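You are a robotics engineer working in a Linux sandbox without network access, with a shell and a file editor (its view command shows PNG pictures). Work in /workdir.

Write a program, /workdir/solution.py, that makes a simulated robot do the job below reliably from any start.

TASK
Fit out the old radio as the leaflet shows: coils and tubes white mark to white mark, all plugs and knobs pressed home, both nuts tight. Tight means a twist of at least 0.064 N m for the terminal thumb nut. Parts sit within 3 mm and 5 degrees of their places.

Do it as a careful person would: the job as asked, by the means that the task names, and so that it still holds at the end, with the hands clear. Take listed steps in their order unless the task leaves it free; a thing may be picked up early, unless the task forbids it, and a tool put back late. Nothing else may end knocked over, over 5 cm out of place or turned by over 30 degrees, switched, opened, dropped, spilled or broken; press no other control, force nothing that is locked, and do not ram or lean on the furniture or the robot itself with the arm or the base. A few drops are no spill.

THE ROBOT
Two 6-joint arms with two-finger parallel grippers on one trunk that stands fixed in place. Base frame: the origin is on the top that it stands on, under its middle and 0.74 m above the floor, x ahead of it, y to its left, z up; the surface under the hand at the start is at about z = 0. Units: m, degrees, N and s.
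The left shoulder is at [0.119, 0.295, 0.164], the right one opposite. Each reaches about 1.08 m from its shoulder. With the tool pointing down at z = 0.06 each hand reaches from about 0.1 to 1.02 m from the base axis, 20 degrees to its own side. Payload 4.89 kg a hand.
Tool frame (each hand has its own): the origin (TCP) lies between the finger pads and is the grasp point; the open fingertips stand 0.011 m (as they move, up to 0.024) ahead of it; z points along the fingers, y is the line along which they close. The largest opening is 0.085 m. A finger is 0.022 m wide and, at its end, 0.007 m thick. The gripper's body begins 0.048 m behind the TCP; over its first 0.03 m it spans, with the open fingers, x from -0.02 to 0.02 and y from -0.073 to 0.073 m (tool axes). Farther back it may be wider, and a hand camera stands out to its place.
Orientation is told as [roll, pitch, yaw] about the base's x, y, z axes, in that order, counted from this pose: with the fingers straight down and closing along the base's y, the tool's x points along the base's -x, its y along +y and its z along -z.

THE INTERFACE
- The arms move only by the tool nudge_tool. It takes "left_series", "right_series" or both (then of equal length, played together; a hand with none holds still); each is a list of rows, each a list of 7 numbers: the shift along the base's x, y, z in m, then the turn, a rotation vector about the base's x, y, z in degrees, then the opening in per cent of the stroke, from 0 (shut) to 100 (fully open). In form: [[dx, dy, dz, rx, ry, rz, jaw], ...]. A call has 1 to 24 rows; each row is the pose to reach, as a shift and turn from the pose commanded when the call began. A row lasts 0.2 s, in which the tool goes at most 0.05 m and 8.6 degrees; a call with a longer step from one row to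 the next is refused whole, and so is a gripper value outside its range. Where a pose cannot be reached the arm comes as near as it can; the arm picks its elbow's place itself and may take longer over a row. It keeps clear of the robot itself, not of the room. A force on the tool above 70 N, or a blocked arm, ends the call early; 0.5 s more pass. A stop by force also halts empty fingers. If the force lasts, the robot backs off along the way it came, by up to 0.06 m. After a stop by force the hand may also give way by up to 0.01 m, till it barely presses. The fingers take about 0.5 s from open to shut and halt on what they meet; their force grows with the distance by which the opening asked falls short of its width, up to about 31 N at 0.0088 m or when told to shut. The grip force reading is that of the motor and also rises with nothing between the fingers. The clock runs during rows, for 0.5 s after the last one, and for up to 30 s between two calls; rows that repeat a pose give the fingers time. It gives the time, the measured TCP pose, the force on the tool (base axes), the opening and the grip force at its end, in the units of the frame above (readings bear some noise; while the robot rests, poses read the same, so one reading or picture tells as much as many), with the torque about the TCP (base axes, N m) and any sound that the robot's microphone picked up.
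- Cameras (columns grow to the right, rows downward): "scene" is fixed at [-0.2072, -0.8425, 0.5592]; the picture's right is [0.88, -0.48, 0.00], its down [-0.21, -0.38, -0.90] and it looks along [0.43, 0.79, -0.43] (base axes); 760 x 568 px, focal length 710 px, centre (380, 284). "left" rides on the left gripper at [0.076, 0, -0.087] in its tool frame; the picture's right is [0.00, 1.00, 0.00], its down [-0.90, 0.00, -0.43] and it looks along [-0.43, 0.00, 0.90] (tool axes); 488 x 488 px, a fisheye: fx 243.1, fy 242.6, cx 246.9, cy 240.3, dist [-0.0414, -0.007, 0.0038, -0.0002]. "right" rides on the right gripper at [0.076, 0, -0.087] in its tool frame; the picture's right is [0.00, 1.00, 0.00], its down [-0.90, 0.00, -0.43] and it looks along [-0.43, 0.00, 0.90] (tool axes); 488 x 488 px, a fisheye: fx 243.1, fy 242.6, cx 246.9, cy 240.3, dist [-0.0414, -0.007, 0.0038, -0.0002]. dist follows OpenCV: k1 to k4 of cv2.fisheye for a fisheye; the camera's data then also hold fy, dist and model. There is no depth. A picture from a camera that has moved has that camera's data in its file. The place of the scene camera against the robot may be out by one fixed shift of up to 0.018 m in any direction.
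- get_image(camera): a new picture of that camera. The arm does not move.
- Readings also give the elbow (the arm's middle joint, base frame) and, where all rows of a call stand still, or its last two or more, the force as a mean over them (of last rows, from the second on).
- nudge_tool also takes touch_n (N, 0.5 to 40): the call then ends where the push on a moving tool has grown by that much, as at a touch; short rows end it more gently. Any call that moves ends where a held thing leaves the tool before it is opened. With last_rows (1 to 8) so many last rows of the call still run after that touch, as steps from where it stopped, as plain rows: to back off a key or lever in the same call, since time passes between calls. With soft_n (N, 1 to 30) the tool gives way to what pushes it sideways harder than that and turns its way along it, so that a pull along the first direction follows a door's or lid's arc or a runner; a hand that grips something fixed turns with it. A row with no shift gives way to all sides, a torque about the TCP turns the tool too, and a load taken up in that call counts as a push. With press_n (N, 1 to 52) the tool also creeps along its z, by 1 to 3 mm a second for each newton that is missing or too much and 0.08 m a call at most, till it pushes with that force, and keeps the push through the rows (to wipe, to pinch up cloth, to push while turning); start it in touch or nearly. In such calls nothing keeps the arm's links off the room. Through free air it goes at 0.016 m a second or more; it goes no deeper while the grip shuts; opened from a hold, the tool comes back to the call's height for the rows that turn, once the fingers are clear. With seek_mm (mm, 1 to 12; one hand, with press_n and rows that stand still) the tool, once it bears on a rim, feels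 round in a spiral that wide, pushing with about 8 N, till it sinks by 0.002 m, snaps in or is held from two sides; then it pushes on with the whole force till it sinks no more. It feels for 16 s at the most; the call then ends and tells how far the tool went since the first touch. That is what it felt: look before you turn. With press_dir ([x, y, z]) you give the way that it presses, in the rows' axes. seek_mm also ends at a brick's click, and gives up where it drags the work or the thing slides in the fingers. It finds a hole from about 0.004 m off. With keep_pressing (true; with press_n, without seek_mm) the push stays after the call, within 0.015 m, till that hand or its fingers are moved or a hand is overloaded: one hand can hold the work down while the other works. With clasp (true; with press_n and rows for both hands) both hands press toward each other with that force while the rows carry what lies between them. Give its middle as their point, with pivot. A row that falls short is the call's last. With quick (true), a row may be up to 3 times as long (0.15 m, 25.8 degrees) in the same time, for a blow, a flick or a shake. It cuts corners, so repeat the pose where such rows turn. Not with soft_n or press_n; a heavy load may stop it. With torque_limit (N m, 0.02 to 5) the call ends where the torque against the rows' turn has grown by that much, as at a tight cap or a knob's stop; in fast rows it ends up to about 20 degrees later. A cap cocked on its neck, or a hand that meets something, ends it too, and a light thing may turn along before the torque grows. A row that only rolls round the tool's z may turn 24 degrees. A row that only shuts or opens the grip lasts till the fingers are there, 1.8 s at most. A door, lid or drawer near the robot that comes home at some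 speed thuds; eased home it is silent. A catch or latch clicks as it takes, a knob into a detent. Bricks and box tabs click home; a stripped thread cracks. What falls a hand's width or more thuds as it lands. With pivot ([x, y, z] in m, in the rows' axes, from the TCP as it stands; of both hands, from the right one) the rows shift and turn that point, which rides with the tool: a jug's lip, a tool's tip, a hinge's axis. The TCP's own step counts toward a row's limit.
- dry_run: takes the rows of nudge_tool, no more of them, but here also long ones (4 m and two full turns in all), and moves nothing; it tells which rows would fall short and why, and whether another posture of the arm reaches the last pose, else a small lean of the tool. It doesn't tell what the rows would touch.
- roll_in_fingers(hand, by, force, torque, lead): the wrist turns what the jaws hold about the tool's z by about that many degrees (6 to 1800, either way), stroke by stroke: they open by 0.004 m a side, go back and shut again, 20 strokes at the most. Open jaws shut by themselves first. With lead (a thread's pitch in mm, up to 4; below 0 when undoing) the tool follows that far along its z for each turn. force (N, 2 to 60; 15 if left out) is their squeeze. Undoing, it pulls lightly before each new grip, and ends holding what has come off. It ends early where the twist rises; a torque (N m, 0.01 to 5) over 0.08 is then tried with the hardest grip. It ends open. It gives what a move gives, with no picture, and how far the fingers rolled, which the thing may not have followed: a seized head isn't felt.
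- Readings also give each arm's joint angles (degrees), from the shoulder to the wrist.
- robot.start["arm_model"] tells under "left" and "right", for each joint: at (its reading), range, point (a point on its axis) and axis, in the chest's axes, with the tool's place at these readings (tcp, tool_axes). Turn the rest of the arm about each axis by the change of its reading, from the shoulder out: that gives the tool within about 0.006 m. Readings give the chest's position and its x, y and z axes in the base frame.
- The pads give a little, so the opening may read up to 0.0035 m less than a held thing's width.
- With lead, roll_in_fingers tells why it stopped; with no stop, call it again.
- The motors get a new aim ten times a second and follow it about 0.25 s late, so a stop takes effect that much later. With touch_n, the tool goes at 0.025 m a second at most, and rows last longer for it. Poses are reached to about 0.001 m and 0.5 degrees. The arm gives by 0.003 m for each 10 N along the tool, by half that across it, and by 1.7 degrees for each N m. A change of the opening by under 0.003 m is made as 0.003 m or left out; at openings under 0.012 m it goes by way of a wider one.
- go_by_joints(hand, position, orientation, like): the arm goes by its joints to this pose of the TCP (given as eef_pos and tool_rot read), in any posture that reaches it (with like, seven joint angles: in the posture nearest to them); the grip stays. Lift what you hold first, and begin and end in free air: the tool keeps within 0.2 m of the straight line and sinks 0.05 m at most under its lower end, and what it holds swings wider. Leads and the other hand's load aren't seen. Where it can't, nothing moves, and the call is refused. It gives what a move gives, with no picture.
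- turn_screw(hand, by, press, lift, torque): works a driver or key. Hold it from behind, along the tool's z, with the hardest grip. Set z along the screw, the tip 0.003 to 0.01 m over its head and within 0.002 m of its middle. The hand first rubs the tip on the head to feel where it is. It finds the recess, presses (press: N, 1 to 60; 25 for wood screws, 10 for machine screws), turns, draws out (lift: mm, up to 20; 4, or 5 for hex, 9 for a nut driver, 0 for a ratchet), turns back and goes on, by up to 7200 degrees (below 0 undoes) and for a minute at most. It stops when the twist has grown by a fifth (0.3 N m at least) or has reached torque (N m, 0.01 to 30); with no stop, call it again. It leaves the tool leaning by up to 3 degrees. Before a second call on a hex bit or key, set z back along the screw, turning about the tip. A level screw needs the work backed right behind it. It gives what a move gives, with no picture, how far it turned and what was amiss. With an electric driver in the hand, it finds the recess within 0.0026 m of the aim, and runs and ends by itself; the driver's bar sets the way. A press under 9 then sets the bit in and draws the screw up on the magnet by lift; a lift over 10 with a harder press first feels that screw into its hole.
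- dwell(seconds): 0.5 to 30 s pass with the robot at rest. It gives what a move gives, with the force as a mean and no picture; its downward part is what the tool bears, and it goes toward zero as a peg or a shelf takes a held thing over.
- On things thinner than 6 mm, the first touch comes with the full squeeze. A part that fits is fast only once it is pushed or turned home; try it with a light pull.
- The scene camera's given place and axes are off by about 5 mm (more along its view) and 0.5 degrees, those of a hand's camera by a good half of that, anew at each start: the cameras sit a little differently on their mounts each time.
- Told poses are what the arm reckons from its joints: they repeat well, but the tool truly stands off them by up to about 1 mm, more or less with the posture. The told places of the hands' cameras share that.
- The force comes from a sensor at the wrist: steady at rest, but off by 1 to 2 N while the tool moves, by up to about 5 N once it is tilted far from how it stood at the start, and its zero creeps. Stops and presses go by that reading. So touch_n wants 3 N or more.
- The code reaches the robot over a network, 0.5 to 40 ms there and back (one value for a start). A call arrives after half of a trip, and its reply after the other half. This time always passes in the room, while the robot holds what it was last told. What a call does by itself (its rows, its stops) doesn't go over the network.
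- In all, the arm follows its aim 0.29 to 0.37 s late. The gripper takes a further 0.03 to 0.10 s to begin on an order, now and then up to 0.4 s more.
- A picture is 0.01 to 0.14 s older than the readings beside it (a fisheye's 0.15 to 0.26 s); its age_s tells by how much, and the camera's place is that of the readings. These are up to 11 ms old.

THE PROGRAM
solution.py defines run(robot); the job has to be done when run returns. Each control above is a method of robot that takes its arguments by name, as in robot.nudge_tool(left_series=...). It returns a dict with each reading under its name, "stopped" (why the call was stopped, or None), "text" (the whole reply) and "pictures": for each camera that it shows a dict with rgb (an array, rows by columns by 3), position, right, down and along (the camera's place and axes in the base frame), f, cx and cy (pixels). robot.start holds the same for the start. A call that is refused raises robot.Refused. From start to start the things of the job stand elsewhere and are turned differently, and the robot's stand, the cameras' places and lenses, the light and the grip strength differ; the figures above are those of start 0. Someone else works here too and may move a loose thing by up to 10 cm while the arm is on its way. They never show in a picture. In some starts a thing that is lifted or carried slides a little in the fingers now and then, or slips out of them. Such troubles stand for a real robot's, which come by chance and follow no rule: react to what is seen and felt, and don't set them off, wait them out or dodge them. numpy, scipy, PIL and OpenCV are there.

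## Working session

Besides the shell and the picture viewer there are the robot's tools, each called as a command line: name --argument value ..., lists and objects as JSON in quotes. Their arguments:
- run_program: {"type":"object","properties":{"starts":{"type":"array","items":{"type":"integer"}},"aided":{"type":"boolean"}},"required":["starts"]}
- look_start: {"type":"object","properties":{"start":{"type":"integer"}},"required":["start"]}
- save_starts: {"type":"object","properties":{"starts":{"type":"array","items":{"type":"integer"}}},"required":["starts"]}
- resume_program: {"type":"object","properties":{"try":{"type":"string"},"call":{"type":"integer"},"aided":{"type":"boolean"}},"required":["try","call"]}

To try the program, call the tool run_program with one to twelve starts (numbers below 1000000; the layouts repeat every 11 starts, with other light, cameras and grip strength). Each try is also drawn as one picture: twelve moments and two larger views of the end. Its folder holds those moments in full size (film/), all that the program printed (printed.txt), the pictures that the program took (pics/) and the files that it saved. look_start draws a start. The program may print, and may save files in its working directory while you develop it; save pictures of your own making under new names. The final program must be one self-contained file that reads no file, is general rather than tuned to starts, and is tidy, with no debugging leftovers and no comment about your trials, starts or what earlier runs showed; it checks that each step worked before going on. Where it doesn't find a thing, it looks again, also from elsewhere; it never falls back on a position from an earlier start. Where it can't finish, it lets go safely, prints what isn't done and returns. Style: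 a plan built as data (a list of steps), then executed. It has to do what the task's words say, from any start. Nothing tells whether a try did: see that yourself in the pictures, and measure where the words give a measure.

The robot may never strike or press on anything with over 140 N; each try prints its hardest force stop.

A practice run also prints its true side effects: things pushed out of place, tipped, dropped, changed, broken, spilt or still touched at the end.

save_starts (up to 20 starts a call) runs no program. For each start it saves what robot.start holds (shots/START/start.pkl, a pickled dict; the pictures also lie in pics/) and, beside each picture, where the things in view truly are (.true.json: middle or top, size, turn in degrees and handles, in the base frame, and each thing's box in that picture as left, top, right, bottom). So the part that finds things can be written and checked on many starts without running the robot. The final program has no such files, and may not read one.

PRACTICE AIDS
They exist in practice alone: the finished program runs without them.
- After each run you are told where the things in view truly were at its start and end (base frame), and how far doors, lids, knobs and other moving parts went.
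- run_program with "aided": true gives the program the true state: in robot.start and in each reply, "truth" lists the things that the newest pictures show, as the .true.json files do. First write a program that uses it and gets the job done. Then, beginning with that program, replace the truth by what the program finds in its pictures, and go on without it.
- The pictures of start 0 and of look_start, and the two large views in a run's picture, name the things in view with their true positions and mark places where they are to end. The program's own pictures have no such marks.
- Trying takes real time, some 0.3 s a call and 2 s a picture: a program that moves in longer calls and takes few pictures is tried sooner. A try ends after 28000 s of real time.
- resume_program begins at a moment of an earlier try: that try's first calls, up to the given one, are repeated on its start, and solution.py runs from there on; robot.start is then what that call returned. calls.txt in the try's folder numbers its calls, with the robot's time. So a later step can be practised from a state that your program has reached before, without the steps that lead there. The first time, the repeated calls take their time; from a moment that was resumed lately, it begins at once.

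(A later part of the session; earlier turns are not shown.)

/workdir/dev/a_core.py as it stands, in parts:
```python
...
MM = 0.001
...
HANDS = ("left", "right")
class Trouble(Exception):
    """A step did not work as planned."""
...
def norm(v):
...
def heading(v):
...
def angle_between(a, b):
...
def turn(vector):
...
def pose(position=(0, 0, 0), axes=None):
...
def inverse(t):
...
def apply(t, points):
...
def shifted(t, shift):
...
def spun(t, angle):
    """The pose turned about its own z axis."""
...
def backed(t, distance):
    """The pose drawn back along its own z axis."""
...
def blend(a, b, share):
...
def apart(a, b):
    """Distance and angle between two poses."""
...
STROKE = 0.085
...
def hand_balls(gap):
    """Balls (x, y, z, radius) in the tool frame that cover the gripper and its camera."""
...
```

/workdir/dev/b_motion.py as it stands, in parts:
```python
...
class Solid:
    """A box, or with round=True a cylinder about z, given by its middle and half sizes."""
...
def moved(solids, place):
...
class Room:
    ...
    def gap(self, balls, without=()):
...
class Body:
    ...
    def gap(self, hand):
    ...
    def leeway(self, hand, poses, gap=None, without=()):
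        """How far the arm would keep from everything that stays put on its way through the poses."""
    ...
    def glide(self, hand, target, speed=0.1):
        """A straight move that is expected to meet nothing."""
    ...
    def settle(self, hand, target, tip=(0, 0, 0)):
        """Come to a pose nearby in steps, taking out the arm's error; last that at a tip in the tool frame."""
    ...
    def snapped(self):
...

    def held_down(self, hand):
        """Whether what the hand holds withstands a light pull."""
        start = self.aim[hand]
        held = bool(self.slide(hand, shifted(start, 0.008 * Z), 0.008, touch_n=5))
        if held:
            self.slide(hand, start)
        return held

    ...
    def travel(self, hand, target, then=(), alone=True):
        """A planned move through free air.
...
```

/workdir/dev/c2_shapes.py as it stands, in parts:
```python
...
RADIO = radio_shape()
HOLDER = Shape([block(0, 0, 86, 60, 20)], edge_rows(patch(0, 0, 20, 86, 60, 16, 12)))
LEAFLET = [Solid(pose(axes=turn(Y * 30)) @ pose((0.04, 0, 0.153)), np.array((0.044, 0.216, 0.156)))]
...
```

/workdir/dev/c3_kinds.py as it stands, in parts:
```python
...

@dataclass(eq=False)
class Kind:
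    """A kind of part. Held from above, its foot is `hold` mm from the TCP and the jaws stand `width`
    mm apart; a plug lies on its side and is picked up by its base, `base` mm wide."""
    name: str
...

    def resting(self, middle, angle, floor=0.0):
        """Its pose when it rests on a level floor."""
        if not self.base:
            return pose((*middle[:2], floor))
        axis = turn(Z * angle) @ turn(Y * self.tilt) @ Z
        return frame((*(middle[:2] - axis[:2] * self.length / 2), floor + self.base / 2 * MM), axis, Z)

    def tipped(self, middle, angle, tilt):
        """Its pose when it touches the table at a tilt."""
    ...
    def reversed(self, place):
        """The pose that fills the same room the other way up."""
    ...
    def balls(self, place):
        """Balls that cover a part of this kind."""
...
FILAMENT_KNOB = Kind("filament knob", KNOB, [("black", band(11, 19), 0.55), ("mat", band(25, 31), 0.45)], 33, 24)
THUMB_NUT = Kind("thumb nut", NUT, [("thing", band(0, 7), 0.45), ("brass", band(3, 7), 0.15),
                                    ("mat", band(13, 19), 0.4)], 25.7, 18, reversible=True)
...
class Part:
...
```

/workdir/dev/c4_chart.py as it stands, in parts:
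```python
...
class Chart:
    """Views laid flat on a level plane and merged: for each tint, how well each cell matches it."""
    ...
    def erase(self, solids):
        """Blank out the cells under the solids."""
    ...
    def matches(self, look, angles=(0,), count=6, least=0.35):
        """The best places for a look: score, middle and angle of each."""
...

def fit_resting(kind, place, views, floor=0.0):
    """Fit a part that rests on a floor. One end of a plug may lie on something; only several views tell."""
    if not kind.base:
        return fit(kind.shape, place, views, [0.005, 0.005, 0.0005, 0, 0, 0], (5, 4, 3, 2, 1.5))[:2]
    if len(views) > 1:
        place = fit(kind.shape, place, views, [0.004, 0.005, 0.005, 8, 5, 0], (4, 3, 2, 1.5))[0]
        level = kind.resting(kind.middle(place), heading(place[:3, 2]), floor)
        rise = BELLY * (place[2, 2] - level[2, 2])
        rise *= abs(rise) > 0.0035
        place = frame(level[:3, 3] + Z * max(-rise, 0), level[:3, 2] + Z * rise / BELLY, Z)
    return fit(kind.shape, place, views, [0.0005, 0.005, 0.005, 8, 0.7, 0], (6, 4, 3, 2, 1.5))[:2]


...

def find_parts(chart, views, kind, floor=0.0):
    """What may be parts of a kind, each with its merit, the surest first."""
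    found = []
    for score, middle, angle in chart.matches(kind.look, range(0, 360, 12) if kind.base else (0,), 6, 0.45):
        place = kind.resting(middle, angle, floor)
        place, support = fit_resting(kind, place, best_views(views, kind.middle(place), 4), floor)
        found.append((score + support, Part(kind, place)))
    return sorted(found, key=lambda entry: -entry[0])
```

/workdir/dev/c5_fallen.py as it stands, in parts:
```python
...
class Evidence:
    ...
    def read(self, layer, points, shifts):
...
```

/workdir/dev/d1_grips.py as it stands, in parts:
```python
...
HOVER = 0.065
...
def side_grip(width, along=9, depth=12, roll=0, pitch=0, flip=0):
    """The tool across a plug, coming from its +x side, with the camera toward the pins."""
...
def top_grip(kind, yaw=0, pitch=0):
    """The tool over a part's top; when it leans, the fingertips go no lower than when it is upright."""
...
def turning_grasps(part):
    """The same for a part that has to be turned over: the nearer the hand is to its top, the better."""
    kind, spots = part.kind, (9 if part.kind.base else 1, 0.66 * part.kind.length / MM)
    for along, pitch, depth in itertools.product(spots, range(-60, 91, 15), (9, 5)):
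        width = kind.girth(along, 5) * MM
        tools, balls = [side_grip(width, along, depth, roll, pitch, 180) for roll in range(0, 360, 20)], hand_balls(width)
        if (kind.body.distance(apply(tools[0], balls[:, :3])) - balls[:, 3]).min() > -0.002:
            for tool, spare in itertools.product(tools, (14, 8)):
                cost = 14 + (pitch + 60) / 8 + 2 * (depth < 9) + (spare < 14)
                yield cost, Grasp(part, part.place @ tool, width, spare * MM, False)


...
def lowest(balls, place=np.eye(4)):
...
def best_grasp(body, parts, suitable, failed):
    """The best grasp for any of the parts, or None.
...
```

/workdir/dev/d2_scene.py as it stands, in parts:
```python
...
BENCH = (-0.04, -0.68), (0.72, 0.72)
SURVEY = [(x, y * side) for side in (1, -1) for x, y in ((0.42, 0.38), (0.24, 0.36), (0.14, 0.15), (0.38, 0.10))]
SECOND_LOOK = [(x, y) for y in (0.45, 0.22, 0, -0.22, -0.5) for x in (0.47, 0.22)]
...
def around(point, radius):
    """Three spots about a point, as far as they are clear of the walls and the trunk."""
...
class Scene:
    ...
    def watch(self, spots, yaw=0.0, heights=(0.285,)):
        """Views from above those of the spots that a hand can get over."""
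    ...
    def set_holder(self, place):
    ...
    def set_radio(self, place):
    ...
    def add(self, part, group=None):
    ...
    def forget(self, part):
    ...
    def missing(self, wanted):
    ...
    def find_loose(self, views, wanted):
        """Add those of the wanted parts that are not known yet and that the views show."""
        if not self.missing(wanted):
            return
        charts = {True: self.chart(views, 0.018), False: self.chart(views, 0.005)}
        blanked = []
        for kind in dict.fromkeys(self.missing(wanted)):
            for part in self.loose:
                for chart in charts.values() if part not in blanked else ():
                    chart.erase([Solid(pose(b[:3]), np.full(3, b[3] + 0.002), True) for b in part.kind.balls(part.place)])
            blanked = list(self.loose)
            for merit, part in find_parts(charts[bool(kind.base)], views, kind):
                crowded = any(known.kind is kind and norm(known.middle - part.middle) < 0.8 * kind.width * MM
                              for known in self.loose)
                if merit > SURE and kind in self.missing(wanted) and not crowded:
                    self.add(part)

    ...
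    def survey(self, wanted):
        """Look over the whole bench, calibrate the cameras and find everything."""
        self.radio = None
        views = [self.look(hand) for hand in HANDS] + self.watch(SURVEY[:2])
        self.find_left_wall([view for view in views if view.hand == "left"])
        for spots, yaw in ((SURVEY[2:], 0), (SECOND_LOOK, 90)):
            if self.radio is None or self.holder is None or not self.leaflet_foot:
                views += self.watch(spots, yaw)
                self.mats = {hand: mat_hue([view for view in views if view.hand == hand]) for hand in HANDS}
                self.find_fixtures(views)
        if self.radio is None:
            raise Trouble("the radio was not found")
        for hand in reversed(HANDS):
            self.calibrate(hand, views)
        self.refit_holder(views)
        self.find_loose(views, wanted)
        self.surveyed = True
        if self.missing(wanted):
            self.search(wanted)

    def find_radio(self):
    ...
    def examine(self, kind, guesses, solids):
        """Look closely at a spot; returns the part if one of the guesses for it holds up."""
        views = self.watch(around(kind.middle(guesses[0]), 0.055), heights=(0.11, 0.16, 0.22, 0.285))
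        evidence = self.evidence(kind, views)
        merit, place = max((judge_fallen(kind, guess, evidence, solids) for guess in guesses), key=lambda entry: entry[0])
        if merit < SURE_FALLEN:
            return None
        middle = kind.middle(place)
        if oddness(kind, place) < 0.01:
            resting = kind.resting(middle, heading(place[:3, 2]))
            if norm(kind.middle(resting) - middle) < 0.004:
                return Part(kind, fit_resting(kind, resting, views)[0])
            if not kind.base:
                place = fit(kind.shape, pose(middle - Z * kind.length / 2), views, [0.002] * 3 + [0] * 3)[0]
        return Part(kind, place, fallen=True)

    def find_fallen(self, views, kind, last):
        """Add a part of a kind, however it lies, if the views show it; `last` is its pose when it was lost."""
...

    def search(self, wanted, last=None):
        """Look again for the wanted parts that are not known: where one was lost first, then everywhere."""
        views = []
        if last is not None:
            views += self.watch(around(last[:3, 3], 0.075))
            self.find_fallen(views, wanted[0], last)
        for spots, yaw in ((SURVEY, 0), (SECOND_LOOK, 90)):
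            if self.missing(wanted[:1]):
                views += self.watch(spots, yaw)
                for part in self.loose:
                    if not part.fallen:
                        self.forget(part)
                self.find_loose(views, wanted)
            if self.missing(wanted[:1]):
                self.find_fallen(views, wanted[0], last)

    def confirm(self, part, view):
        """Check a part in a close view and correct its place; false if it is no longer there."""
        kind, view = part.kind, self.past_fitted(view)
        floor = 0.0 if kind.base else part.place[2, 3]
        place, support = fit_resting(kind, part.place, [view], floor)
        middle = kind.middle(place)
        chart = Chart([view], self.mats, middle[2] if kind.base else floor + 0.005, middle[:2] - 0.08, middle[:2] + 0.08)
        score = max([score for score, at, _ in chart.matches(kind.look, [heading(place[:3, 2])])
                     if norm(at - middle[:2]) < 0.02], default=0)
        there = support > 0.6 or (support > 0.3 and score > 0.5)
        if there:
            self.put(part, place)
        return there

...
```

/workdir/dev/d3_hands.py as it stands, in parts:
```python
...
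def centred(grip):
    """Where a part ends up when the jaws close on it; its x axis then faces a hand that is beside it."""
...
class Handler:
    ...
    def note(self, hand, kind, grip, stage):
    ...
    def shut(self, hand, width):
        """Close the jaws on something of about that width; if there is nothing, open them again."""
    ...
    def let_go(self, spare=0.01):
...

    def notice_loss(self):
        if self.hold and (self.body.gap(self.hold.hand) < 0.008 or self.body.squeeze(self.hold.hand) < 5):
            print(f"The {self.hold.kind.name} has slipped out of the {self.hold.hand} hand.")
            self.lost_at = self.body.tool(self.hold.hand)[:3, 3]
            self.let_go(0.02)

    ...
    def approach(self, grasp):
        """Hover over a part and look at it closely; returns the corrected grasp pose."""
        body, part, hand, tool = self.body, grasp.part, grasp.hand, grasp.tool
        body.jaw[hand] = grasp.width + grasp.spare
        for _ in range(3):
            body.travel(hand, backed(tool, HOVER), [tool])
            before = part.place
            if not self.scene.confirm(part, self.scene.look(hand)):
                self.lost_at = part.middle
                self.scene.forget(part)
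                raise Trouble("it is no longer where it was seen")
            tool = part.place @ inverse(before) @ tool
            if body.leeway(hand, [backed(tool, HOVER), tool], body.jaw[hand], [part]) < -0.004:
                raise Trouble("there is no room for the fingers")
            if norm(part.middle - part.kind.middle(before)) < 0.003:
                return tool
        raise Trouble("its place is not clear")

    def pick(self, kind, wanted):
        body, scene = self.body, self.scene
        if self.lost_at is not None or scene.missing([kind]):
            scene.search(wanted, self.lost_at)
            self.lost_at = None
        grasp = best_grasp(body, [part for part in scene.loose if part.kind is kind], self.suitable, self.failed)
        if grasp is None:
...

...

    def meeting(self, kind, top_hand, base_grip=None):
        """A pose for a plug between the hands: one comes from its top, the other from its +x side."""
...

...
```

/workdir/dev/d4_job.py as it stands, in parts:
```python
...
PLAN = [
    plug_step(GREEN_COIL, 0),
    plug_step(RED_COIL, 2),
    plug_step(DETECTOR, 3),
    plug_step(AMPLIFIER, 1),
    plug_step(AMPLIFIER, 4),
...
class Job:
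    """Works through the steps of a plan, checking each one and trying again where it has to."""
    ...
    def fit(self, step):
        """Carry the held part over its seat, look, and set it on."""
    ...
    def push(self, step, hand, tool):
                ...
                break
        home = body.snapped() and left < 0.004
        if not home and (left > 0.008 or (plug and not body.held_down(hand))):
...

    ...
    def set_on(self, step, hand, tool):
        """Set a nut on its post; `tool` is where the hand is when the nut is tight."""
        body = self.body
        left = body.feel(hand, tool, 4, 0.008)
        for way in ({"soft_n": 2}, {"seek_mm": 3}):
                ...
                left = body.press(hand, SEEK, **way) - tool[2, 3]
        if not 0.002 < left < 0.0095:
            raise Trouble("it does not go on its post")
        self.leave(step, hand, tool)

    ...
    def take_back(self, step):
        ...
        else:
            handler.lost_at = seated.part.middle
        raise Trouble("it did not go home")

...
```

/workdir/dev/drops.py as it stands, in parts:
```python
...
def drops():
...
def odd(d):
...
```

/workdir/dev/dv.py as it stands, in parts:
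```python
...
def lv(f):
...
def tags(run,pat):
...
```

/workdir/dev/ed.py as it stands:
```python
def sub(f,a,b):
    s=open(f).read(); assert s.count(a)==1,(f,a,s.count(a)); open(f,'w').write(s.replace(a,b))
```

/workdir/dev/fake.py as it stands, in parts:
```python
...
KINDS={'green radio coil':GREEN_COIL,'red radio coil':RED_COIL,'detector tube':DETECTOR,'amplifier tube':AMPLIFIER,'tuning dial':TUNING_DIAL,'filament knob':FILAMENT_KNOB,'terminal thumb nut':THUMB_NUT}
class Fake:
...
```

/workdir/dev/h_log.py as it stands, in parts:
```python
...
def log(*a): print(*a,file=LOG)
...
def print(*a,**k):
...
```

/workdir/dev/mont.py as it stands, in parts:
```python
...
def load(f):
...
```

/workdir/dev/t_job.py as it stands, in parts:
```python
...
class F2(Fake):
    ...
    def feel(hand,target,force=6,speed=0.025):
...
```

```bash
cd /workdir/dev; cat > /tmp/p2.py <<'EOF'
from ed import sub
a=open('d2_scene.py').read()
i=a.index('    def search(self'); j=a.index('    def confirm(self')
a=a[:i]+'''    def search(self, kind, wanted, last=None):
        """Look again for a wanted part that is not known: where it was lost first, then everywhere."""
        views = []
        if last is not None and kind in self.missing(wanted):
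            views += self.watch(around(last[:3, 3], 0.075))
            self.find_fallen(views, kind, last)
        for spots, yaw in ((SURVEY, 0), (SECOND_LOOK, 90)):
            if kind in self.missing(wanted):
                views += self.watch(spots, yaw)
                for part in self.loose:
                    if not part.fallen:
                        self.forget(part)
                self.find_loose(views, wanted)
            if kind in self.missing(wanted):
                self.find_fallen(views, kind, last)

'''+a[j:]
open('d2_scene.py','w').write(a)
sub('d2_scene.py','''        if self.missing(wanted):
            self.search(wanted)
''','''        for kind in dict.fromkeys(self.missing(wanted)):
            self.search(kind, wanted)
''')
sub('d2_scene.py','''        floor = 0.0 if kind.base else part.place[2, 3]
        place, support = fit_resting(kind, part.place, [view], floor)
        middle = kind.middle(place)
        chart = Chart([view], self.mats, middle[2] if kind.base else floor + 0.005, middle[:2] - 0.08, middle[:2] + 0.08)
        score = max([score for score, at, _ in chart.matches(kind.look, [heading(place[:3, 2])])
                     if norm(at - middle[:2]) < 0.02], default=0)
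        there = support > 0.6 or (support > 0.3 and score > 0.5)
''','''        if part.fallen:
            place, support, _ = fit(kind.shape, part.place, [view], [0.0005] * 3 + [0.5, 0.5, 0], (3, 2, 1.5))
            there = support > 0.25
        else:
            place, support = fit_resting(kind, part.place, [view])
            middle = kind.middle(place)
            chart = Chart([view], self.mats, middle[2] if kind.base else 0.005, middle[:2] - 0.08, middle[:2] + 0.08)
            score = max([score for score, at, _ in chart.matches(kind.look, [heading(place[:3, 2])])
                         if norm(at - middle[:2]) < 0.02], default=0)
            there = support > 0.6 or (support > 0.3 and score > 0.5)
''')
# no floors other than the mat any more
sub('c3_kinds.py','''    def resting(self, middle, angle, floor=0.0):
        """Its pose when it rests on a level floor."""
        if not self.base:
            return pose((*middle[:2], floor))''','''    def resting(self, middle, angle):
        """Its pose when it rests on the mat as it should."""
        if not self.base:
            return pose((*middle[:2], 0))''')
sub('c3_kinds.py','floor + self.base / 2 * MM','self.base / 2 * MM')
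sub('c4_chart.py','''def fit_resting(kind, place, views, floor=0.0):
    """Fit a part that rests on a floor.''','''def fit_resting(kind, place, views):
    """Fit a part that rests on the mat.''')
sub('c4_chart.py','heading(place[:3, 2]), floor)','heading(place[:3, 2]))')
sub('c4_chart.py','def find_parts(chart, views, kind, floor=0.0):','def find_parts(chart, views, kind):')
sub('c4_chart.py','kind.resting(middle, angle, floor)','kind.resting(middle, angle)')
sub('c4_chart.py','kind.middle(place), 4), floor)','kind.middle(place), 4))')
# hands
sub('d3_hands.py','''            self.lost_at = self.body.tool(self.hold.hand)[:3, 3]
''','''            self.lost_at = self.body.tool(self.hold.hand) @ self.hold.grip
''')
sub('d3_hands.py','''                self.lost_at = part.middle
                self.scene.forget(part)
                raise''','''                self.lose(part)
                raise''')
sub('d3_hands.py','''    def notice_loss(self):''','''    def lose(self, part):
        """From now on it is not known where the part is."""
        self.lost_at = part.place
        self.scene.forget(part)

    def notice_loss(self):''')
a=open('d3_hands.py').read()
i=a.index('    def pick(self'); j=a.index('    def meeting(self')
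a=a[:i]+'''    def choose(self, kind, wanted):
        """A grasp for a part of the kind. One that has fallen comes first, as it may be in the way."""
        if self.lost_at is not None or self.scene.missing([kind]):
            self.scene.search(kind, wanted, self.lost_at)
            self.lost_at = None
        parts = [part for part in self.scene.loose if part.kind is kind]
        for some in ([part for part in parts if part.fallen], parts):
            grasp = best_grasp(self.body, some, self.suitable, self.failed)
            if grasp is not None:
                self.failed.append(grasp)
                return grasp
        raise Trouble("it cannot be reached" if parts else "it was not found")

    def pick(self, kind, wanted):
        body, grasp = self.body, self.choose(kind, wanted)
        hand, part, tool = grasp.hand, grasp.part, self.approach(grasp)
        body.settle(hand, backed(tool, 0.045))
        caught = body.feel(hand, tool) < 0.0025 and self.shut(hand, grasp.width)
        grip = centred(inverse(body.tool(hand)) @ part.place)
        if caught and part.fallen and body.held_down(hand, 15):
            body.grip(hand, grasp.width + grasp.spare)
            caught = False
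        if not caught:
            body.glide(hand, backed(tool, HOVER))
            self.lose(part)
            raise Trouble("the fingers did not get it")
        self.scene.forget(part)
        self.note(hand, kind, grip, "lay down" if not grasp.direct else "hand over" if kind.base else "fit")
        lifted = max(backed(tool, HOVER), shifted(tool, HOVER * Z),
                     key=lambda end: min(body.leeway(hand, [blend(tool, end, 0.15), end]), 0.003))
        body.glide(hand, lifted, 0.08)

    def landings(self, tilt):
        """The ways to bring the held part down on a free spot at a tilt, best first: its pose and the tool's."""
        body, kind, grip = self.body, self.hold.kind, self.hold.grip
        fingers, here = hand_balls(body.gap(self.hold.hand)), body.tool(self.hold.hand)
        spots = np.mgrid[0.2:0.48:0.03, -0.51:0.5:0.03].reshape(2, -1).T
        spaces = body.room.gap(np.pad(spots, ((0, 0), (0, 2)), constant_values=0.02)[:, None] + (0, 0, 0, 0.035))
        options = []
        for angle, spin in itertools.product(range(0, 360, 45), (0, 180)):
            place = kind.resting(np.zeros(2), angle) if tilt == kind.tilt else kind.tipped(np.zeros(2), angle, tilt)
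            tool = spun(place, spin) @ inverse(grip)
            lift = max(0.001 - lowest(fingers, tool), 0)
            for spot, space in zip(spots, spaces) if lift < 0.007 and angle_between(tool[:3, 2], -Z) < 66 else ():
                there = shifted(tool, (*spot, lift))
                shift, swing = apart(here, there)
                options += [(shift + swing / 1000 - 15 * space, shifted(place, (*spot, 0)), there)] * int(space > -0.01)
        return [option[1:] for option in sorted(options, key=lambda option: option[0])]

    def lay_down(self):
        """Lay the held part on the mat, as nearly the right way up as the hand can.

        A plug comes in aslant, in case it hangs.
        """
        body, hand, kind = self.body, self.hold.hand, self.hold.kind
        tilts = (kind.tilt,) if kind.base else LANDING_TILTS
        for tilt, place, tool in ((tilt, *landing) for tilt in tilts for landing in self.landings(tilt)):
            way = [shifted(tool, 0.09 * (Z + place[:3, 2]) if kind.base else HOVER * Z), shifted(tool, 0.022 * Z), tool]
            again = place @ side_grip(kind.base * MM) if kind.base else pose(place[:3, 3]) @ top_grip(kind, 0)
            if (body.leeway(hand, way) > 0.009 and body.leeway(hand, [tool, shifted(tool, HOVER * Z)], STROKE) > 0.009
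                    and max(body.leeway(h, [backed(again, HOVER), again], 0.055) for h in self.suitable) > 0.009):
                break
        else:
            raise Trouble("there is no free spot to lay it down")
        body.travel(hand, way[0], way[1:])
        body.glide(hand, way[1], 0.05)
        body.feel(hand, shifted(tool, -0.002 * Z), 12 if kind.base else 5, 0.015)
        self.let_go(0.016)
        if tilt == kind.tilt:
            self.scene.add(Part(kind, place))
        else:
            self.lost_at = place
        body.glide(hand, shifted(tool, HOVER * Z))

'''+a[j:]
open('d3_hands.py','w').write(a)
sub('d3_hands.py','''

@dataclass
class Hold:''','''LANDING_TILTS = (0, 20, 40, 95, 180)


@dataclass
class Hold:''')
sub('b_motion.py','''    def held_down(self, hand):''','''    def held_down(self, hand, force=5):''')
sub('b_motion.py','0.008, touch_n=5))','0.008, touch_n=force))')
sub('d4_job.py','''            handler.lost_at = seated.part.middle''','''            handler.lost_at = seated.part.place''')
sub('d4_job.py','''        if not 0.002 < left < 0.0095:
            raise''','''        if left < 0.002:
            hold.grip = hold.kind.reversed(hold.grip)
            raise Trouble("its thread does not catch, so it is turned over")
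        if left > 0.0095:
            raise''')
sub('d4_job.py','''        body = self.body
        left = body.feel(hand, tool, 4, 0.008)''','''        body, hold = self.body, self.handler.hold
        left = body.feel(hand, tool, 4, 0.008)''')
sub('d4_job.py','home = body.snapped() and left < 0.004','home = body.snapped() and left < 0.006')
EOF
PYTHONPATH=. python3 /tmp/p2.py; cd ..; ./mk.sh; cat dev/t_job.py dev/fake.py dev/t_small.py
```

```text
2253 solution.py
from fake import *
import dv,fake
G=dv.__dict__
SC=pickle.load(open('SC.pkl','rb')); KN={k.name:k for k in KINDS.values()}
class F2(Fake):
    def nudge_tool(s,**kw):
        if 'press_n' in kw: s.st['heard']='snap'
        else: s.st['heard']=None
        r=Fake.nudge_tool(s,**kw); r['text']=''; s.calls=getattr(s,'calls',0)+1; return r
    def roll_in_fingers(s,**kw):
        s.t+=160; r=dict(s.st); s.rolls=getattr(s,'rolls',0)+1; k=s.rolls%5; r['fingers rolled']=720 if 0<k<4 else 3; r['stopped']=None if 0<k<4 else 'the twist at the wrist rose to the torque asked for'; return r
def go(n,seed=0,verbose=False):
    rng=np.random.default_rng(seed); rb=F2(n); job=Job(rb,PLAN); sc=job.scene; b=job.body; H=job.handler; D=SC[n]
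    def survey(wanted):
        sc.watch(SURVEY[:2]); sc.room.left_wall=D['wall'][0]; v=sc.watch(SURVEY[2:])
        sc.room.left_wall,sc.room.back_wall=D['wall']; sc.room.solids['leaflet']=moved(LEAFLET,D['leaflet']@inverse(LEAFLET[0].place)); sc.set_radio(D['radio']); sc.room.solids['holder']=moved(HOLDER.bodies,D['holder'])
        for h in reversed(HANDS): sc.calibrate(h,[])
        for k,p in D['loose']: sc.add(Part(KN[k],p))
        sc.surveyed=True; print('   survey views',len(v)+2,round(rb.t))
    sc.survey=survey; sc.look=lambda h:type('V',(),{'place':lambda s,c,T={k:b.tool(k) for k in HANDS}:inverse(T[c])@T[h]@CAMERA_MOUNT})(); sc.past_fitted=lambda v:v; sc.confirm=lambda p,v:True; sc.refit_radio=lambda v:True
    G['fit']=lambda shape,place,*a,**k:(place,0.9,np.zeros(6)); G['find_mark']=lambda *a:float(rng.uniform(0,360)); G['best_views']=lambda *a:[]
    def shut(hand,width): rb.width[hand]=width; b.grip(hand,0); return True
    H.shut=shut; og=b.grip
    def grip(hand,gap):
        if gap>0: rb.width[hand]=0
        og(hand,gap)
    b.grip=grip; ofeel=b.feel
    def feel(hand,target,force=6,speed=0.025):
        if force==4 and speed==0.008: b.slide(hand,shifted(target,0.005*Z)); return 0.005
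        return ofeel(hand,target,force,speed)
    b.feel=feel; oa=H.approach; log=[]
    def approach(g): log.append(f'{g.part.kind.name[:3]}:{g.hand[0]}{"" if g.direct else "*"}t{angle_between(g.tool[:3,2],-Z):.0f}w{g.width*1000:.0f}'); return oa(g)
    H.approach=approach
    t0=time.time()
    for step in PLAN:
        if not job.carry_out(step): break
    job.clear_away()
    print(n,'left',len(job.to_do),'sim',round(rb.t),'calls',rb.calls,'cpu',round(time.time()-t0),*log,flush=True)
if __name__=='__main__':
    for n in map(int,sys.argv[2:]): go(n,int(sys.argv[1]))
from dv import *
import json,re
KINDS={'green radio coil':GREEN_COIL,'red radio coil':RED_COIL,'detector tube':DETECTOR,'amplifier tube':AMPLIFIER,'tuning dial':TUNING_DIAL,'filament knob':FILAMENT_KNOB,'terminal thumb nut':THUMB_NUT}
class Fake:
    class Refused(Exception): pass
    def __init__(s,n):
        s.start=pickle.load(open(f'/workdir/shots/{n}/start.pkl','rb')); s.arms={h:Arm(h,s.start) for h in HANDS}; s.t=0; s.st=dict(s.start); s.log=[]
        s.T={h:pose(s.start[h+'_eef_pos'],Rotation.from_euler('xyz',s.start[h+'_tool_rot'],degrees=True).as_matrix()@DOWN) for h in HANDS}; s.width={h:0 for h in HANDS}
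    def nudge_tool(s,**kw):
        for h in HANDS:
            rows=kw.get(h+'_series')
            if not rows: continue
            assert len(rows)<=24
            base=prev=s.T[h]
            for r in rows:
                T=pose(base[:3,3]+r[:3],turn(r[3:6])@base[:3,:3]); d,a=apart(prev,T)
                rollonly=d<1e-3 and angle_between(prev[:3,2],T[:3,2])<0.2
                assert d<=0.05 and a<=(24 if rollonly else 8.6),(d,a)
                q=s.arms[h].solve(T); assert q is not None
                prev=T; s.t+=max(0.2,d/0.025 if 'touch_n' in kw else 0)
            s.T[h]=T; s.st[h+'_eef_pos']=T[:3,3].tolist(); s.st[h+'_tool_rot']=Rotation.from_matrix(T[:3,:3]@DOWN).as_euler('xyz',degrees=True).tolist()
            s.st[h+'_joint angles']=np.insert(q,2,0).tolist(); s.st[h+'_finger_gap']=max(r[6]/100*0.085,s.width[h])
        s.t+=0.5; s.st['time_s']=s.t; s.st['stopped']=None; return dict(s.st)
def truth(n):
    T={}
    for f in glob.glob(f'/workdir/shots/{n}/pics/*.true.json'):
        for t in json.load(open(f))['things']: T[t['name'],tuple(t['centre'])]=t
    return list(T.values())
exec(open('/workdir/dev/x_truth.py').read())
from refine import *
import json
PR=pickle.load(open('/workdir/dev/Pradio.pkl','rb')); m={h:CAMERA_MOUNT@six(PR,h) for h in HANDS}
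tr=json.load(open('/workdir/shots/6/pics/000_right.true.json'))['things']
def build(P,tag):
    g=type('g',(),P)
    if tag=='dial': b=Turned([(0,g.dR),(g.dh,g.dR),(g.dz,g.dr),(g.dt,g.dr)],spacing=3.3); r=[b.ring(g.dh,g.dR,40),b.ring(g.dt,g.dr,28)]
    if tag=='knob': b=Turned([(0,g.kR),(g.kh,g.kR),(g.kz,g.kr),(g.kt,g.kr)],spacing=3.3); r=[b.ring(g.kh,g.kR,40),b.ring(g.kt,g.kr,28)]
    if tag=='nut': b=Turned([(0,g.nR),(g.nt,g.nR)],spacing=2.5); r=[b.ring(0,g.nR,20),b.ring(g.nt,g.nR,20),b.ring(g.nt,g.nr,8)]
    return Shape([b],edge_rows(r))
P=dict(dR=35,dh=2,dz=10,dr=17,dt=25,kR=21,kh=2,kz=8,kr=11.5,kt=25,nR=9,nt=11,nr=2.5); S={k:1.0 for k in P}
vs=[loadview(f,m) for f in sorted(glob.glob('/workdir/runs/005_start6/*.pkl'))]; obs=[]
for i,t in enumerate(tr):
    k={'tuning dial':'dial','filament knob':'knob','terminal thumb nut':'nut'}.get(t['name'])
    if not k: continue
    T0=pose((*t['centre'][:2],0)); addsix(P,S,f'o{i}',(1,1,0.01),0.01)
    for v in vs:
        if v.sees(apply(inverse(v.place()),apply(T0,[(0,0,0.01)]))).all() and norm(v.place()[:3,3]-T0[:3,3])<0.24: obs.append((v,lambda P,v=v,T0=T0,i=i:inverse(v.place())@T0@six(P,f'o{i}'),k))
P=refine(build,P,S,obs,m,reaches=(3,2,2,1.5))
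ims=[]
for v,fn,k in sorted(obs,key=lambda o:norm(o[1](P)[:3,3]))[:12]:
    h=50 if k=='dial' else 33 if k=='knob' else 20
    ims.append(draw(v,[(build(P,k),v.place()@fn(P))],scale=200//h,half=h))
mont(ims,4,'/workdir/pics/m2.png')
```

```bash
cd /workdir/dev; cat > /tmp/p3.py <<'EOF'
from ed import sub
sub('d3_hands.py','''        caught = body.feel(hand, tool) < 0.0025 and self.shut(hand, grasp.width)
        grip = centred(inverse(body.tool(hand)) @ part.place)
        if caught and part.fallen and body.held_down(hand, 15):
            body.grip(hand, grasp.width + grasp.spare)
            caught = False
        if not caught:
            body.glide(hand, backed(tool, HOVER))
            self.lose(part)
            raise Trouble("the fingers did not get it")
        self.scene.forget(part)
        self.note(hand, kind, grip, "lay down" if not grasp.direct else "hand over" if kind.base else "fit")
''','''        if body.feel(hand, tool) < 0.0025 and self.shut(hand, grasp.width):
            self.scene.forget(part)
            stage = "lay down" if not grasp.direct else "hand over" if kind.base else "fit"
            self.note(hand, kind, centred(inverse(body.tool(hand)) @ part.place), stage)
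            if part.fallen and body.held_down(hand, 15):
                self.let_go(grasp.spare)
        if self.hold is None:
            self.lose(part)
            body.glide(hand, backed(tool, HOVER))
            raise Trouble("the fingers did not get it")
''')
sub('d3_hands.py','''        spots = np.mgrid[0.2:0.48:0.03, -0.51:0.5:0.03].reshape(2, -1).T
        spaces = body.room.gap(np.pad(spots, ((0, 0), (0, 2)), constant_values=0.02)[:, None] + (0, 0, 0, 0.035))
''','''        spots = [(x, y, body.room.gap(np.array([[[x, y, 0.02, 0.055]]]))[0])
                 for x, y in itertools.product(np.arange(0.2, 0.48, 0.03), np.arange(-0.51, 0.5, 0.03))]
''')
sub('d3_hands.py','''            for spot, space in zip(spots, spaces) if lift < 0.007 and angle_between(tool[:3, 2], -Z) < 66 else ():
                there = shifted(tool, (*spot, lift))
                shift, swing = apart(here, there)
                options += [(shift + swing / 1000 - 15 * space, shifted(place, (*spot, 0)), there)] * int(space > -0.01)
''','''            if lift < 0.007 and angle_between(tool[:3, 2], -Z) < 66:
                swing = apart(here, tool)[1]
                options += [(norm(here[:2, 3] - (x, y)) + swing / 1000 - 15 * space, shifted(place, (x, y, 0)),
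                             shifted(tool, (x, y, lift))) for x, y, space in spots if space > -0.01]
''')
sub('d1_grips.py','range(-60, 91, 15), (9, 5))','range(-60, 91, 15), (9, 6, 4))')
sub('d1_grips.py','cost = 14 + (pitch + 60) / 8 + 2 * (depth < 9) + (spare < 14)','cost = 23 + (pitch + 60) / 8 - depth + (spare < 14)')
EOF
PYTHONPATH=. python3 /tmp/p3.py
cat > s3.py <<'EOF'
from stray import *
from fake import Fake
def mk(d,ALL):
    rb=Fake(0); job=Job(rb,PLAN); sc=job.scene; b=job.body; vs=[lv(f) for f in d['files'][-1:]]; D=vs[-1].D
    SC=pickle.load(open('SC.pkl','rb')); n=int(d['run'])%11
    if n in SC: sc.room.left_wall,sc.room.back_wall=SC[n]['wall']; sc.room.solids['leaflet']=moved(LEAFLET,SC[n]['leaflet']@inverse(LEAFLET[0].place))
    else: sc.room.solids['leaflet']=[]
    sc.set_radio(D['radio']); sc.set_holder(D['holder'])
    for k,p in D['loose']: sc.add(Part(KINDS[k],p))
    for k,p in D['fitted']: sc.add(Part(KINDS[k],p),sc.fitted)
    return job
def chain(job,part):
    H=job.handler; b=job.body; k=part.kind; out=''
    for it in range(4):
        job.scene.add(part); t=time.time()
        g=best_grasp(b,[part],HANDS,[])
        if g is None: return out+' NO GRASP'
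        lee=b.leeway(g.hand,[backed(g.tool,HOVER),g.tool],g.width+g.spare,[part])
        out+=f" | {g.hand[0]} {'direct' if g.direct else 'ind'} lean {angle_between(g.tool[:3,2],-Z):.0f} w{g.width*1000:.0f} lee {lee*1000:.1f} ({time.time()-t:.0f}s)"
        if g.direct: return out
        job.scene.forget(part); H.note(g.hand,k,centred(inverse(g.tool)@part.place),'lay down'); b.state=dict(b.state); b.state[g.hand+'_finger_gap']=g.width; b.jaw[g.hand]=0
        rec={}; b.travel=lambda *a,**k:None; b.glide=lambda *a,**k:None; b.grip=lambda *a:None
        def feel(h,t,*a): rec['t']=t
        b.feel=feel; H.lost_at=None; t=time.time()
        try: H.lay_down()
        except Trouble as e: return out+' '+str(e)
        out+=f" lay lean {angle_between(rec['t'][:3,2],-Z):.0f} ({time.time()-t:.0f}s)"
        if H.lost_at is None: return out+' nominal'
        tilt=angle_between(H.lost_at[:3,2],Z); out+=f' tilt {tilt:.0f}'
        if tilt<50: return out
        side={'thumb nut':90,'tuning dial':131,'filament knob':113}[k.name] if tilt<100 else 180
        part=Part(k,k.tipped(H.lost_at[:3,3],heading(H.lost_at[:3,2]),side),True)
    return out
ALL=drops(); O=[d for d in ALL if odd(d)]
for i,d in enumerate(O):
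    if i in (11,): continue
    k=KINDS[d['kind']]; R=pickle.load(open(f'/tmp/R{i}.pkl','rb')); p=[r for r in R if norm(k.middle(r[1])-d['c'])<0.012][0][1]
    if k.reversible: p=pose(k.middle(p)*(1,1,0)+Z*(d['c'][2]-0.0059))
    if i==7: p=k.reversed(p)
    print(i,d['kind'],d['tilt'],chain(mk(d,ALL),Part(k,p,True)),flush=True)
d=O[0]
for tilt in (113,180): print('knob',tilt,chain(mk(d,ALL),Part(FILAMENT_KNOB,FILAMENT_KNOB.tipped(np.array([0.33,-0.3]),30,tilt),True)))
EOF
time python3 s3.py
```

```text
0 tuning dial 180  | r ind lean 30 w70 lee 17.4 (0s) lay lean 55 (1s) tilt 95 | r ind lean 26 w70 lee 15.2 (0s) lay lean 65 (0s) tilt 40
1 tuning dial 131  | r ind lean 27 w70 lee 17.0 (0s) lay lean 65 (0s) tilt 40
2 tuning dial 23  | r direct lean 25 w34 lee 7.3 (0s)
3 red coil 180  | r ind lean 46 w32 lee 8.8 (0s) lay lean 47 (0s) nominal
4 thumb nut 0  | r direct lean 0 w18 lee 2.7 (0s)
5 thumb nut 0  | r direct lean 0 w18 lee 5.0 (0s)
6 tuning dial 24  | r direct lean 26 w34 lee 22.0 (0s)
7 thumb nut 180  | r ind lean 0 w18 lee 8.8 (0s) lay lean 0 (1s) tilt 180 | l ind lean 15 w18 lee 22.0 (0s) lay lean 15 (1s) tilt 180 | l ind lean 15 w18 lee 22.0 (0s) lay lean 15 (1s) tilt 180 | l ind lean 15 w18 lee 22.0 (0s) lay lean 15 (1s) tilt 180
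8 amplifier tube 106  | l ind lean 30 w37 lee 8.0 (1s) lay lean 2 (0s) nominal
9 tuning dial 0  | r direct lean 0 w34 lee 11.2 (0s)
10 filament knob 25  | l direct lean 28 w24 lee 7.3 (0s)
12 green coil 114  | l direct lean 18 w32 lee 6.2 (0s)
13 thumb nut 0  | r direct lean 0 w18 lee 3.2 (0s)
14 detector tube 87  | r direct lean 4 w30 lee 4.8 (0s)
15 amplifier tube 87  | l direct lean 3 w14 lee 2.4 (1s)
16 tuning dial 27  | r direct lean 29 w34 lee 17.0 (0s)
17 filament knob 59  | r ind lean 3 w42 lee 6.4 (0s) lay lean 40 (0s) tilt 20
18 thumb nut 0  | r direct lean 0 w18 lee 3.2 (0s)
19 green coil 180  | l ind lean 46 w32 lee 22.0 (0s) lay lean 47 (0s) nominal
20 thumb nut 0  | r direct lean 0 w18 lee 2.9 (0s)
21 filament knob 39  | r ind lean 25 w24 lee 10.2 (0s) lay lean 15 (0s) nominal
22 tuning dial 32  | r direct lean 31 w34 lee 13.6 (0s)
23 tuning dial 173  | l ind lean 52 w70 lee 10.5 (0s) lay lean 25 (0s) tilt 95 | l ind lean 26 w70 lee 22.0 (0s) lay lean 65 (0s) tilt 40
24 thumb nut 0  | r direct lean 0 w18 lee 2.7 (0s)
25 tuning dial 28  | r direct lean 30 w34 lee 8.5 (0s)
26 filament knob 0  | r direct lean 5 w24 lee 4.0 (0s)
27 tuning dial 30  | r direct lean 31 w34 lee 17.7 (0s)
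28 thumb nut 0  | r direct lean 0 w18 lee 3.1 (0s)
knob 113  | r ind lean 38 w42 lee 22.0 (0s) lay lean 55 (0s) tilt 20
knob 180  | r ind lean 45 w42 lee 22.0 (0s) lay lean 40 (1s) tilt 95 | l ind lean 38 w42 lee 15.0 (0s) lay lean 55 (0s) tilt 20
real	0m16.120s
user	0m16.234s
sys	0m0.048s
```

```bash
cd /workdir/dev; cat > /tmp/p4.py <<'EOF'
from ed import sub
sub('d1_grips.py','itertools.product(spots, range(-60, 91, 15), (9, 6, 4))','itertools.product(spots, range(-60, 61 if kind.base else 91, 15), (9, 6, 4))')
sub('d1_grips.py','cost = 23 + (pitch + 60) / 8 - depth + (spare < 14)','cost = 27 + pitch / 5 + 12 * (pitch > 60) - depth + (spare < 14)')
EOF
PYTHONPATH=. python3 /tmp/p4.py; python3 s3.py | grep -E "ind|NO"; cat t21.py t17.py | head -30; ls ../shots
```

```text
0 tuning dial 180  | r ind lean 45 w70 lee 5.6 (0s) lay lean 40 (1s) tilt 95 | l ind lean 41 w70 lee 13.0 (0s) lay lean 50 (0s) tilt 40
1 tuning dial 131  | r ind lean 27 w70 lee 17.0 (0s) lay lean 65 (0s) tilt 40
3 red coil 180  | r ind lean 46 w32 lee 8.8 (0s) lay lean 47 (0s) nominal
7 thumb nut 180  | r ind lean 0 w18 lee 8.8 (0s) lay lean 0 (1s) tilt 180 | l ind lean 30 w18 lee 22.0 (0s) lay lean 55 (1s) tilt 95 | l ind lean 15 w18 lee 9.2 (0s) lay lean 35 (0s) tilt 40
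8 amplifier tube 106  | l ind lean 30 w37 lee 8.0 (1s) lay lean 2 (0s) nominal
17 filament knob 59  | r ind lean 3 w42 lee 6.4 (0s) lay lean 40 (0s) tilt 20
19 green coil 180  | l ind lean 46 w32 lee 22.0 (0s) lay lean 47 (0s) nominal
21 filament knob 39  | r ind lean 19 w23 lee 7.7 (1s) lay lean 30 (0s) nominal
23 tuning dial 173  | l ind lean 52 w70 lee 10.5 (0s) lay lean 25 (0s) tilt 95 | l ind lean 26 w70 lee 22.0 (0s) lay lean 65 (0s) tilt 40
knob 113  | r ind lean 38 w42 lee 22.0 (0s) lay lean 55 (0s) tilt 20
knob 180  | r ind lean 45 w42 lee 22.0 (0s) lay lean 40 (1s) tilt 95 | l ind lean 38 w42 lee 15.0 (0s) lay lean 55 (0s) tilt 20
from dv import *
ims=[]
for n in (552,570,592,614):
    v=lv(f'/workdir/runs/016_start35/v/{n:04d}.pkl'); D=v.D
    print(n,[t for t in D['truth'] if 'nut' in t['name']])
    P=[P for k,P in D['loose'] if 'nut' in k][0]
    c=v.pixels(apply(inverse(v.place()),P[:3,3]+0.005*Z))
    x,y=c.astype(int); ims.append(cv2.resize(v.rgb[y-25:y+25,x-25:x+25,::-1],None,fx=8,fy=8,interpolation=cv2.INTER_CUBIC))
mont(ims,4,'/workdir/pics/m1.png')
from dv import *
for d in sorted(glob.glob('/workdir/runs/012_*')):
    run=os.path.basename(d); fs=tags(run,'survey'); vs=[lv(f) for f in fs]; ap=[lv(f) for f in tags(run,'approach')]
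    m=ap[0].D['mounts']
    for v in vs: v.mounts=m
    H=ap[0].D['holder']; t=[t for v in vs for t in v.D['truth'] if t['name']=='tube holder'][0]; tr=np.array(t['centre'])[:2]
    e=lambda P:np.round((P[:2,3]-tr)*1000,1).tolist()
    near=best_views(vs,H[:3,3],4)
    P,s,_=fit(HOLDER,H,near,[0.003,0.003,0.0002,0,0,1],(4,3,2,1.5)); P2,s2,_=fit(HOLDER,H,vs,[0.003,0.003,0.0002,0,0,1],(4,3,2,1.5))
    o=[]
    for v in ap:
        if norm(v.place()[:2,3]-H[:2,3])<0.17: Q,s3,_=fit(HOLDER,P,[v],[0.003,0.003,0.0002,0,0,1],(4,3,2,1.5)); o.append(f'{e(Q)}{s3:.2f}')
    print(run[-2:],t['size'],e(H),e(P),round(s,2),e(P2),round(s2,2),'|',*o[:5])
0
1
10
2
3
4
5
6
7
8
9
```

```bash
cd /workdir/dev; cat > s4.py <<'EOF'
from dv import *
def one(run):
    cv2.setNumThreads(1)
    vs=[lv(f) for f in tags(run,'survey') if True]; vs=[v for v in vs if 'calibrate' not in v.D['tag']]; ap=[lv(f) for f in tags(run,'approach')]
    D=ap[0].D
    for v in vs: v.mounts=D['mounts']
    tr={tuple(t['centre']) for v in vs for t in v.D['truth'] if 'nut' in t['name']}; tr=np.array(list(tr))
    ch=Chart(vs,D['mats'],0.005,*BENCH); ch.erase(moved(RADIO.bodies[:1],D['radio'])+moved(HOLDER.bodies,D['holder'])+[Solid(pose((0.7,0,0)),np.array((0.2,0.9,0.01)))])
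    for k,p in D['loose']:
        if 'nut' not in k: ch.erase([Solid(pose(b[:3]),np.full(3,b[3]+0.002),True) for b in KINDS[k].balls(p)])
    s=run+' '+' '.join(f"[{m:.2f} {norm(tr[:,:2]-p.middle[:2]).min()*1000:.1f}]" for m,p in find_parts(ch,vs,THUMB_NUT)[:4])+' | '
    for v in ap:
        for k,p in v.D['loose']:
            if 'nut' in k and norm(p[:2,3]-v.tools[v.hand][:2,3])<0.01:
                q,sup=fit_resting(THUMB_NUT,p,[v]); t=np.array([t['centre'] for t in v.D['truth'] if 'nut' in t['name']])
                s+=f" {sup:.2f} {norm(t[:,:2]-q[:2,3]).min()*1000:.1f}"
    return s
from multiprocessing import Pool
for s in Pool(2).imap(one,[os.path.basename(d) for d in sorted(glob.glob('/workdir/runs/01[67]_*')) if os.path.exists(d+'/log.txt') and 'start38' not in d]): print(s,flush=True)
EOF
time OMP_NUM_THREADS=1 OPENBLAS_NUM_THREADS=1 python3 s4.py
```

```text
016_start33 [1.73 0.3] [1.71 0.7] [0.78 874.8] [0.74 821.1] |  0.80 0.6 0.81 0.5
016_start34 [1.75 0.5] [1.67 0.4] [0.79 804.9] [0.76 846.9] |  0.74 0.2 0.81 0.2
016_start35 [1.78 0.2] [1.72 0.2] [1.04 334.5] [1.00 232.7] |  0.71 0.3 0.77 1.0 0.84 0.5 0.83 0.7 0.85 0.2 0.83 0.8 0.84 0.5 0.85 0.3 0.87 0.4 0.88 0.4 0.84 0.4
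016_start36 [1.73 0.1] [1.70 0.1] [0.77 890.3] [0.74 890.6] |  0.70 0.3 0.68 0.4
016_start37 [1.76 0.1] [1.72 1.1] [1.09 311.6] [1.08 230.3] |  0.78 0.7 0.79 0.5
016_start39 [1.75 0.5] [1.67 0.4] [1.11 451.2] [1.09 422.6] |  0.80 0.5 0.86 0.3
016_start40 [1.72 7.9] [1.72 7.8] [1.05 278.3] [0.86 976.6] | 
016_start41 [1.77 0.8] [0.83 1046.1] [0.77 1034.2] [0.75 950.2] |  0.81 1.0 0.81 0.2
016_start42 [1.73 7.5] [1.59 7.2] [0.78 756.5] [0.75 748.7] | 
016_start43 [1.75 0.7] [1.72 1.0] [0.78 912.0] [0.76 905.4] |  0.80 1.3 0.76 1.2
017_start44 [1.76 0.2] [1.70 0.7] [0.78 870.8] [0.77 877.4] |  0.86 0.4 0.81 0.8
017_start45 [1.72 0.5] [1.70 0.5] [0.78 805.1] [0.75 849.8] |  0.76 0.6 0.78 0.4
017_start46 [1.74 0.9] [1.68 1.5] [1.02 334.3] [0.99 220.2] |  0.77 0.9 0.83 1.2
017_start47 [1.72 0.9] [1.71 0.8] [0.78 891.3] [0.76 890.8] |  0.82 0.8
017_start48 [1.78 0.6] [1.76 0.3] [1.09 310.9] [1.07 229.9] |  0.80 0.5 0.00 56.1
017_start49 [1.71 0.7] [1.64 0.4] [1.00 418.7] [1.00 150.0] |  0.80 0.8 0.75 0.9
017_start50 [1.76 0.3] [1.71 0.4] [1.08 423.2] [1.08 451.4] |  0.82 0.4 0.77 0.5
017_start51 [1.74 0.6] [1.72 0.2] [0.76 977.9] [0.74 939.8] |  0.82 0.9 0.80 0.7
017_start52 [1.74 0.5] [0.78 1052.8] [0.76 1043.4] [0.76 955.3] |  0.83 0.8 0.84 0.5
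017_start53 [1.73 0.6] [1.66 0.2] [0.79 759.5] [0.75 746.6] |  0.74 0.6
017_start54 [1.72 0.2] [1.72 0.6] [0.76 920.4] [0.73 890.0] |  0.83 0.4 0.75 0.7
real	0m36.273s
user	1m6.591s
sys	0m2.738s
```

```bash
cd /workdir/dev; cat > s5.py <<'EOF'
from dv import *
def grip_starts(grip):
    pinch=pose(apply(grip,Z*((0.012*Z-grip[:3,3])@grip[:3,2])))
    return [shifted(pinch@pose(axes=turn(Y*a))@inverse(pinch)@grip,(dx,0,0)) for a in (0,7,-7,15,-15) for dx in (0,0.005,-0.005)]
run='017_start44'
for ns in ((103,106,109,112,115,118),(145,148,151,154,157,160),(191,194,197,200,203,206),(267,270,273,276,279,282)):
    vs=[lv(f'/workdir/runs/{run}/v/{n:04d}.pkl') for n in ns]; hand,kn,grip,_=vs[0].D['hold']; k=KINDS[kn]; slack=[0.0015]*3+[0.1]*3
    def f(g): return fit(k.shape,g,vs,[0.003,0.003,0.004,4,4,0],(8,5,3,2,1.5),hand,slack)[:2]
    def show(tag,g,s): print(tag,f'{s:.2f}',(g[:3,3]*1000).round(1),g[:3,2].round(3))
    show('prior',grip,0); g=grip
    for i in range(3): t=time.time(); g,s=f(g); show('iter',g,s)
    print(time.time()-t)
    for st in grip_starts(centred(grip))[::3]: show('  multi',*f(st))
EOF
python3 s5.py
```

```text
prior 0.00 [ 2.  -3.7 62. ] [-0.016  0.059 -0.998]
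iter 0.46 [ 0.6 -4.4 63.2] [-0.003  0.057 -0.998]
iter 0.46 [ 0.6 -4.4 63.4] [-0.002  0.057 -0.998]
iter 0.46 [ 0.6 -4.4 63.5] [-0.002  0.056 -0.998]
0.04844355583190918
  multi 0.47 [ 0.6 -4.3 63.3] [-0.001  0.054 -0.999]
  multi 0.42 [ 3.  -4.1 62.1] [-0.06   0.061 -0.996]
  multi 0.44 [ 0.1 -3.3 63.6] [ 0.007  0.056 -0.998]
  multi 0.29 [13.4 -0.8 60.3] [-0.229  0.    -0.973]
  multi 0.31 [-5.7  0.6 63.4] [ 0.108 -0.004 -0.994]
prior 0.00 [ 0.6 -3.9 63.3] [-0.005  0.053 -0.999]
iter 0.67 [ 6.1 -4.6 67. ] [-0.064  0.081 -0.995]
iter 0.67 [ 6.1 -4.6 67.5] [-0.065  0.082 -0.995]
iter 0.67 [ 6.1 -4.6 67.6] [-0.065  0.082 -0.995]
0.04603266716003418
  multi 0.34 [ 2.5 -1.2 65.3] [-0.015  0.03  -0.999]
  multi 0.67 [ 6.1 -4.6 66.9] [-0.065  0.08  -0.995]
  multi 0.32 [-1.7  1.3 65. ] [ 0.051 -0.007 -0.999]
  multi 0.38 [10.2 -3.1 63.8] [-0.133  0.047 -0.99 ]
  multi 0.23 [-11.2  -1.3  61.5] [ 0.218  0.019 -0.976]
prior 0.00 [ 6.1 -4.8 67.2] [-0.063  0.084 -0.994]
iter 0.31 [ 8.1 -5.8 67.6] [-0.079  0.106 -0.991]
iter 0.32 [10.3 -6.9 66.5] [-0.113  0.121 -0.986]
iter 0.63 [19.  -4.4 65.1] [-0.263  0.077 -0.962]
0.04525613784790039
  multi 0.28 [ 7.5  1.3 66.6] [-0.082 -0.053 -0.995]
  multi 0.63 [19.  -4.1 65.1] [-0.271  0.066 -0.96 ]
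  multi 0.25 [ 2.1  0.8 65.5] [ 0.01  -0.034 -0.999]
  multi 0.63 [19.1 -4.1 64.7] [-0.277  0.065 -0.959]
  multi 0.23 [-5.  -0.3 66.6] [ 0.117  0.008 -0.993]
prior 0.00 [-1.5 -0.  65.9] [ 0.015  0.    -1.   ]
iter 0.68 [-1.4 -1.3 66. ] [-0.002  0.012 -1.   ]
iter 0.68 [-1.4 -1.3 66.1] [-0.002  0.013 -1.   ]
iter 0.68 [-1.4 -1.3 66.1] [-0.002  0.013 -1.   ]
0.045592308044433594
  multi 0.68 [-1.4 -1.3 66. ] [-0.002  0.012 -1.   ]
  multi 0.67 [-1.3 -1.3 65.9] [-0.003  0.012 -1.   ]
  multi 0.68 [-1.4 -1.3 65.9] [-0.     0.012 -1.   ]
  multi 0.27 [13.1  1.7 63.2] [-0.249 -0.034 -0.968]
  multi 0.28 [-14.8  -1.6  64.8] [ 0.251  0.025 -0.968]
```

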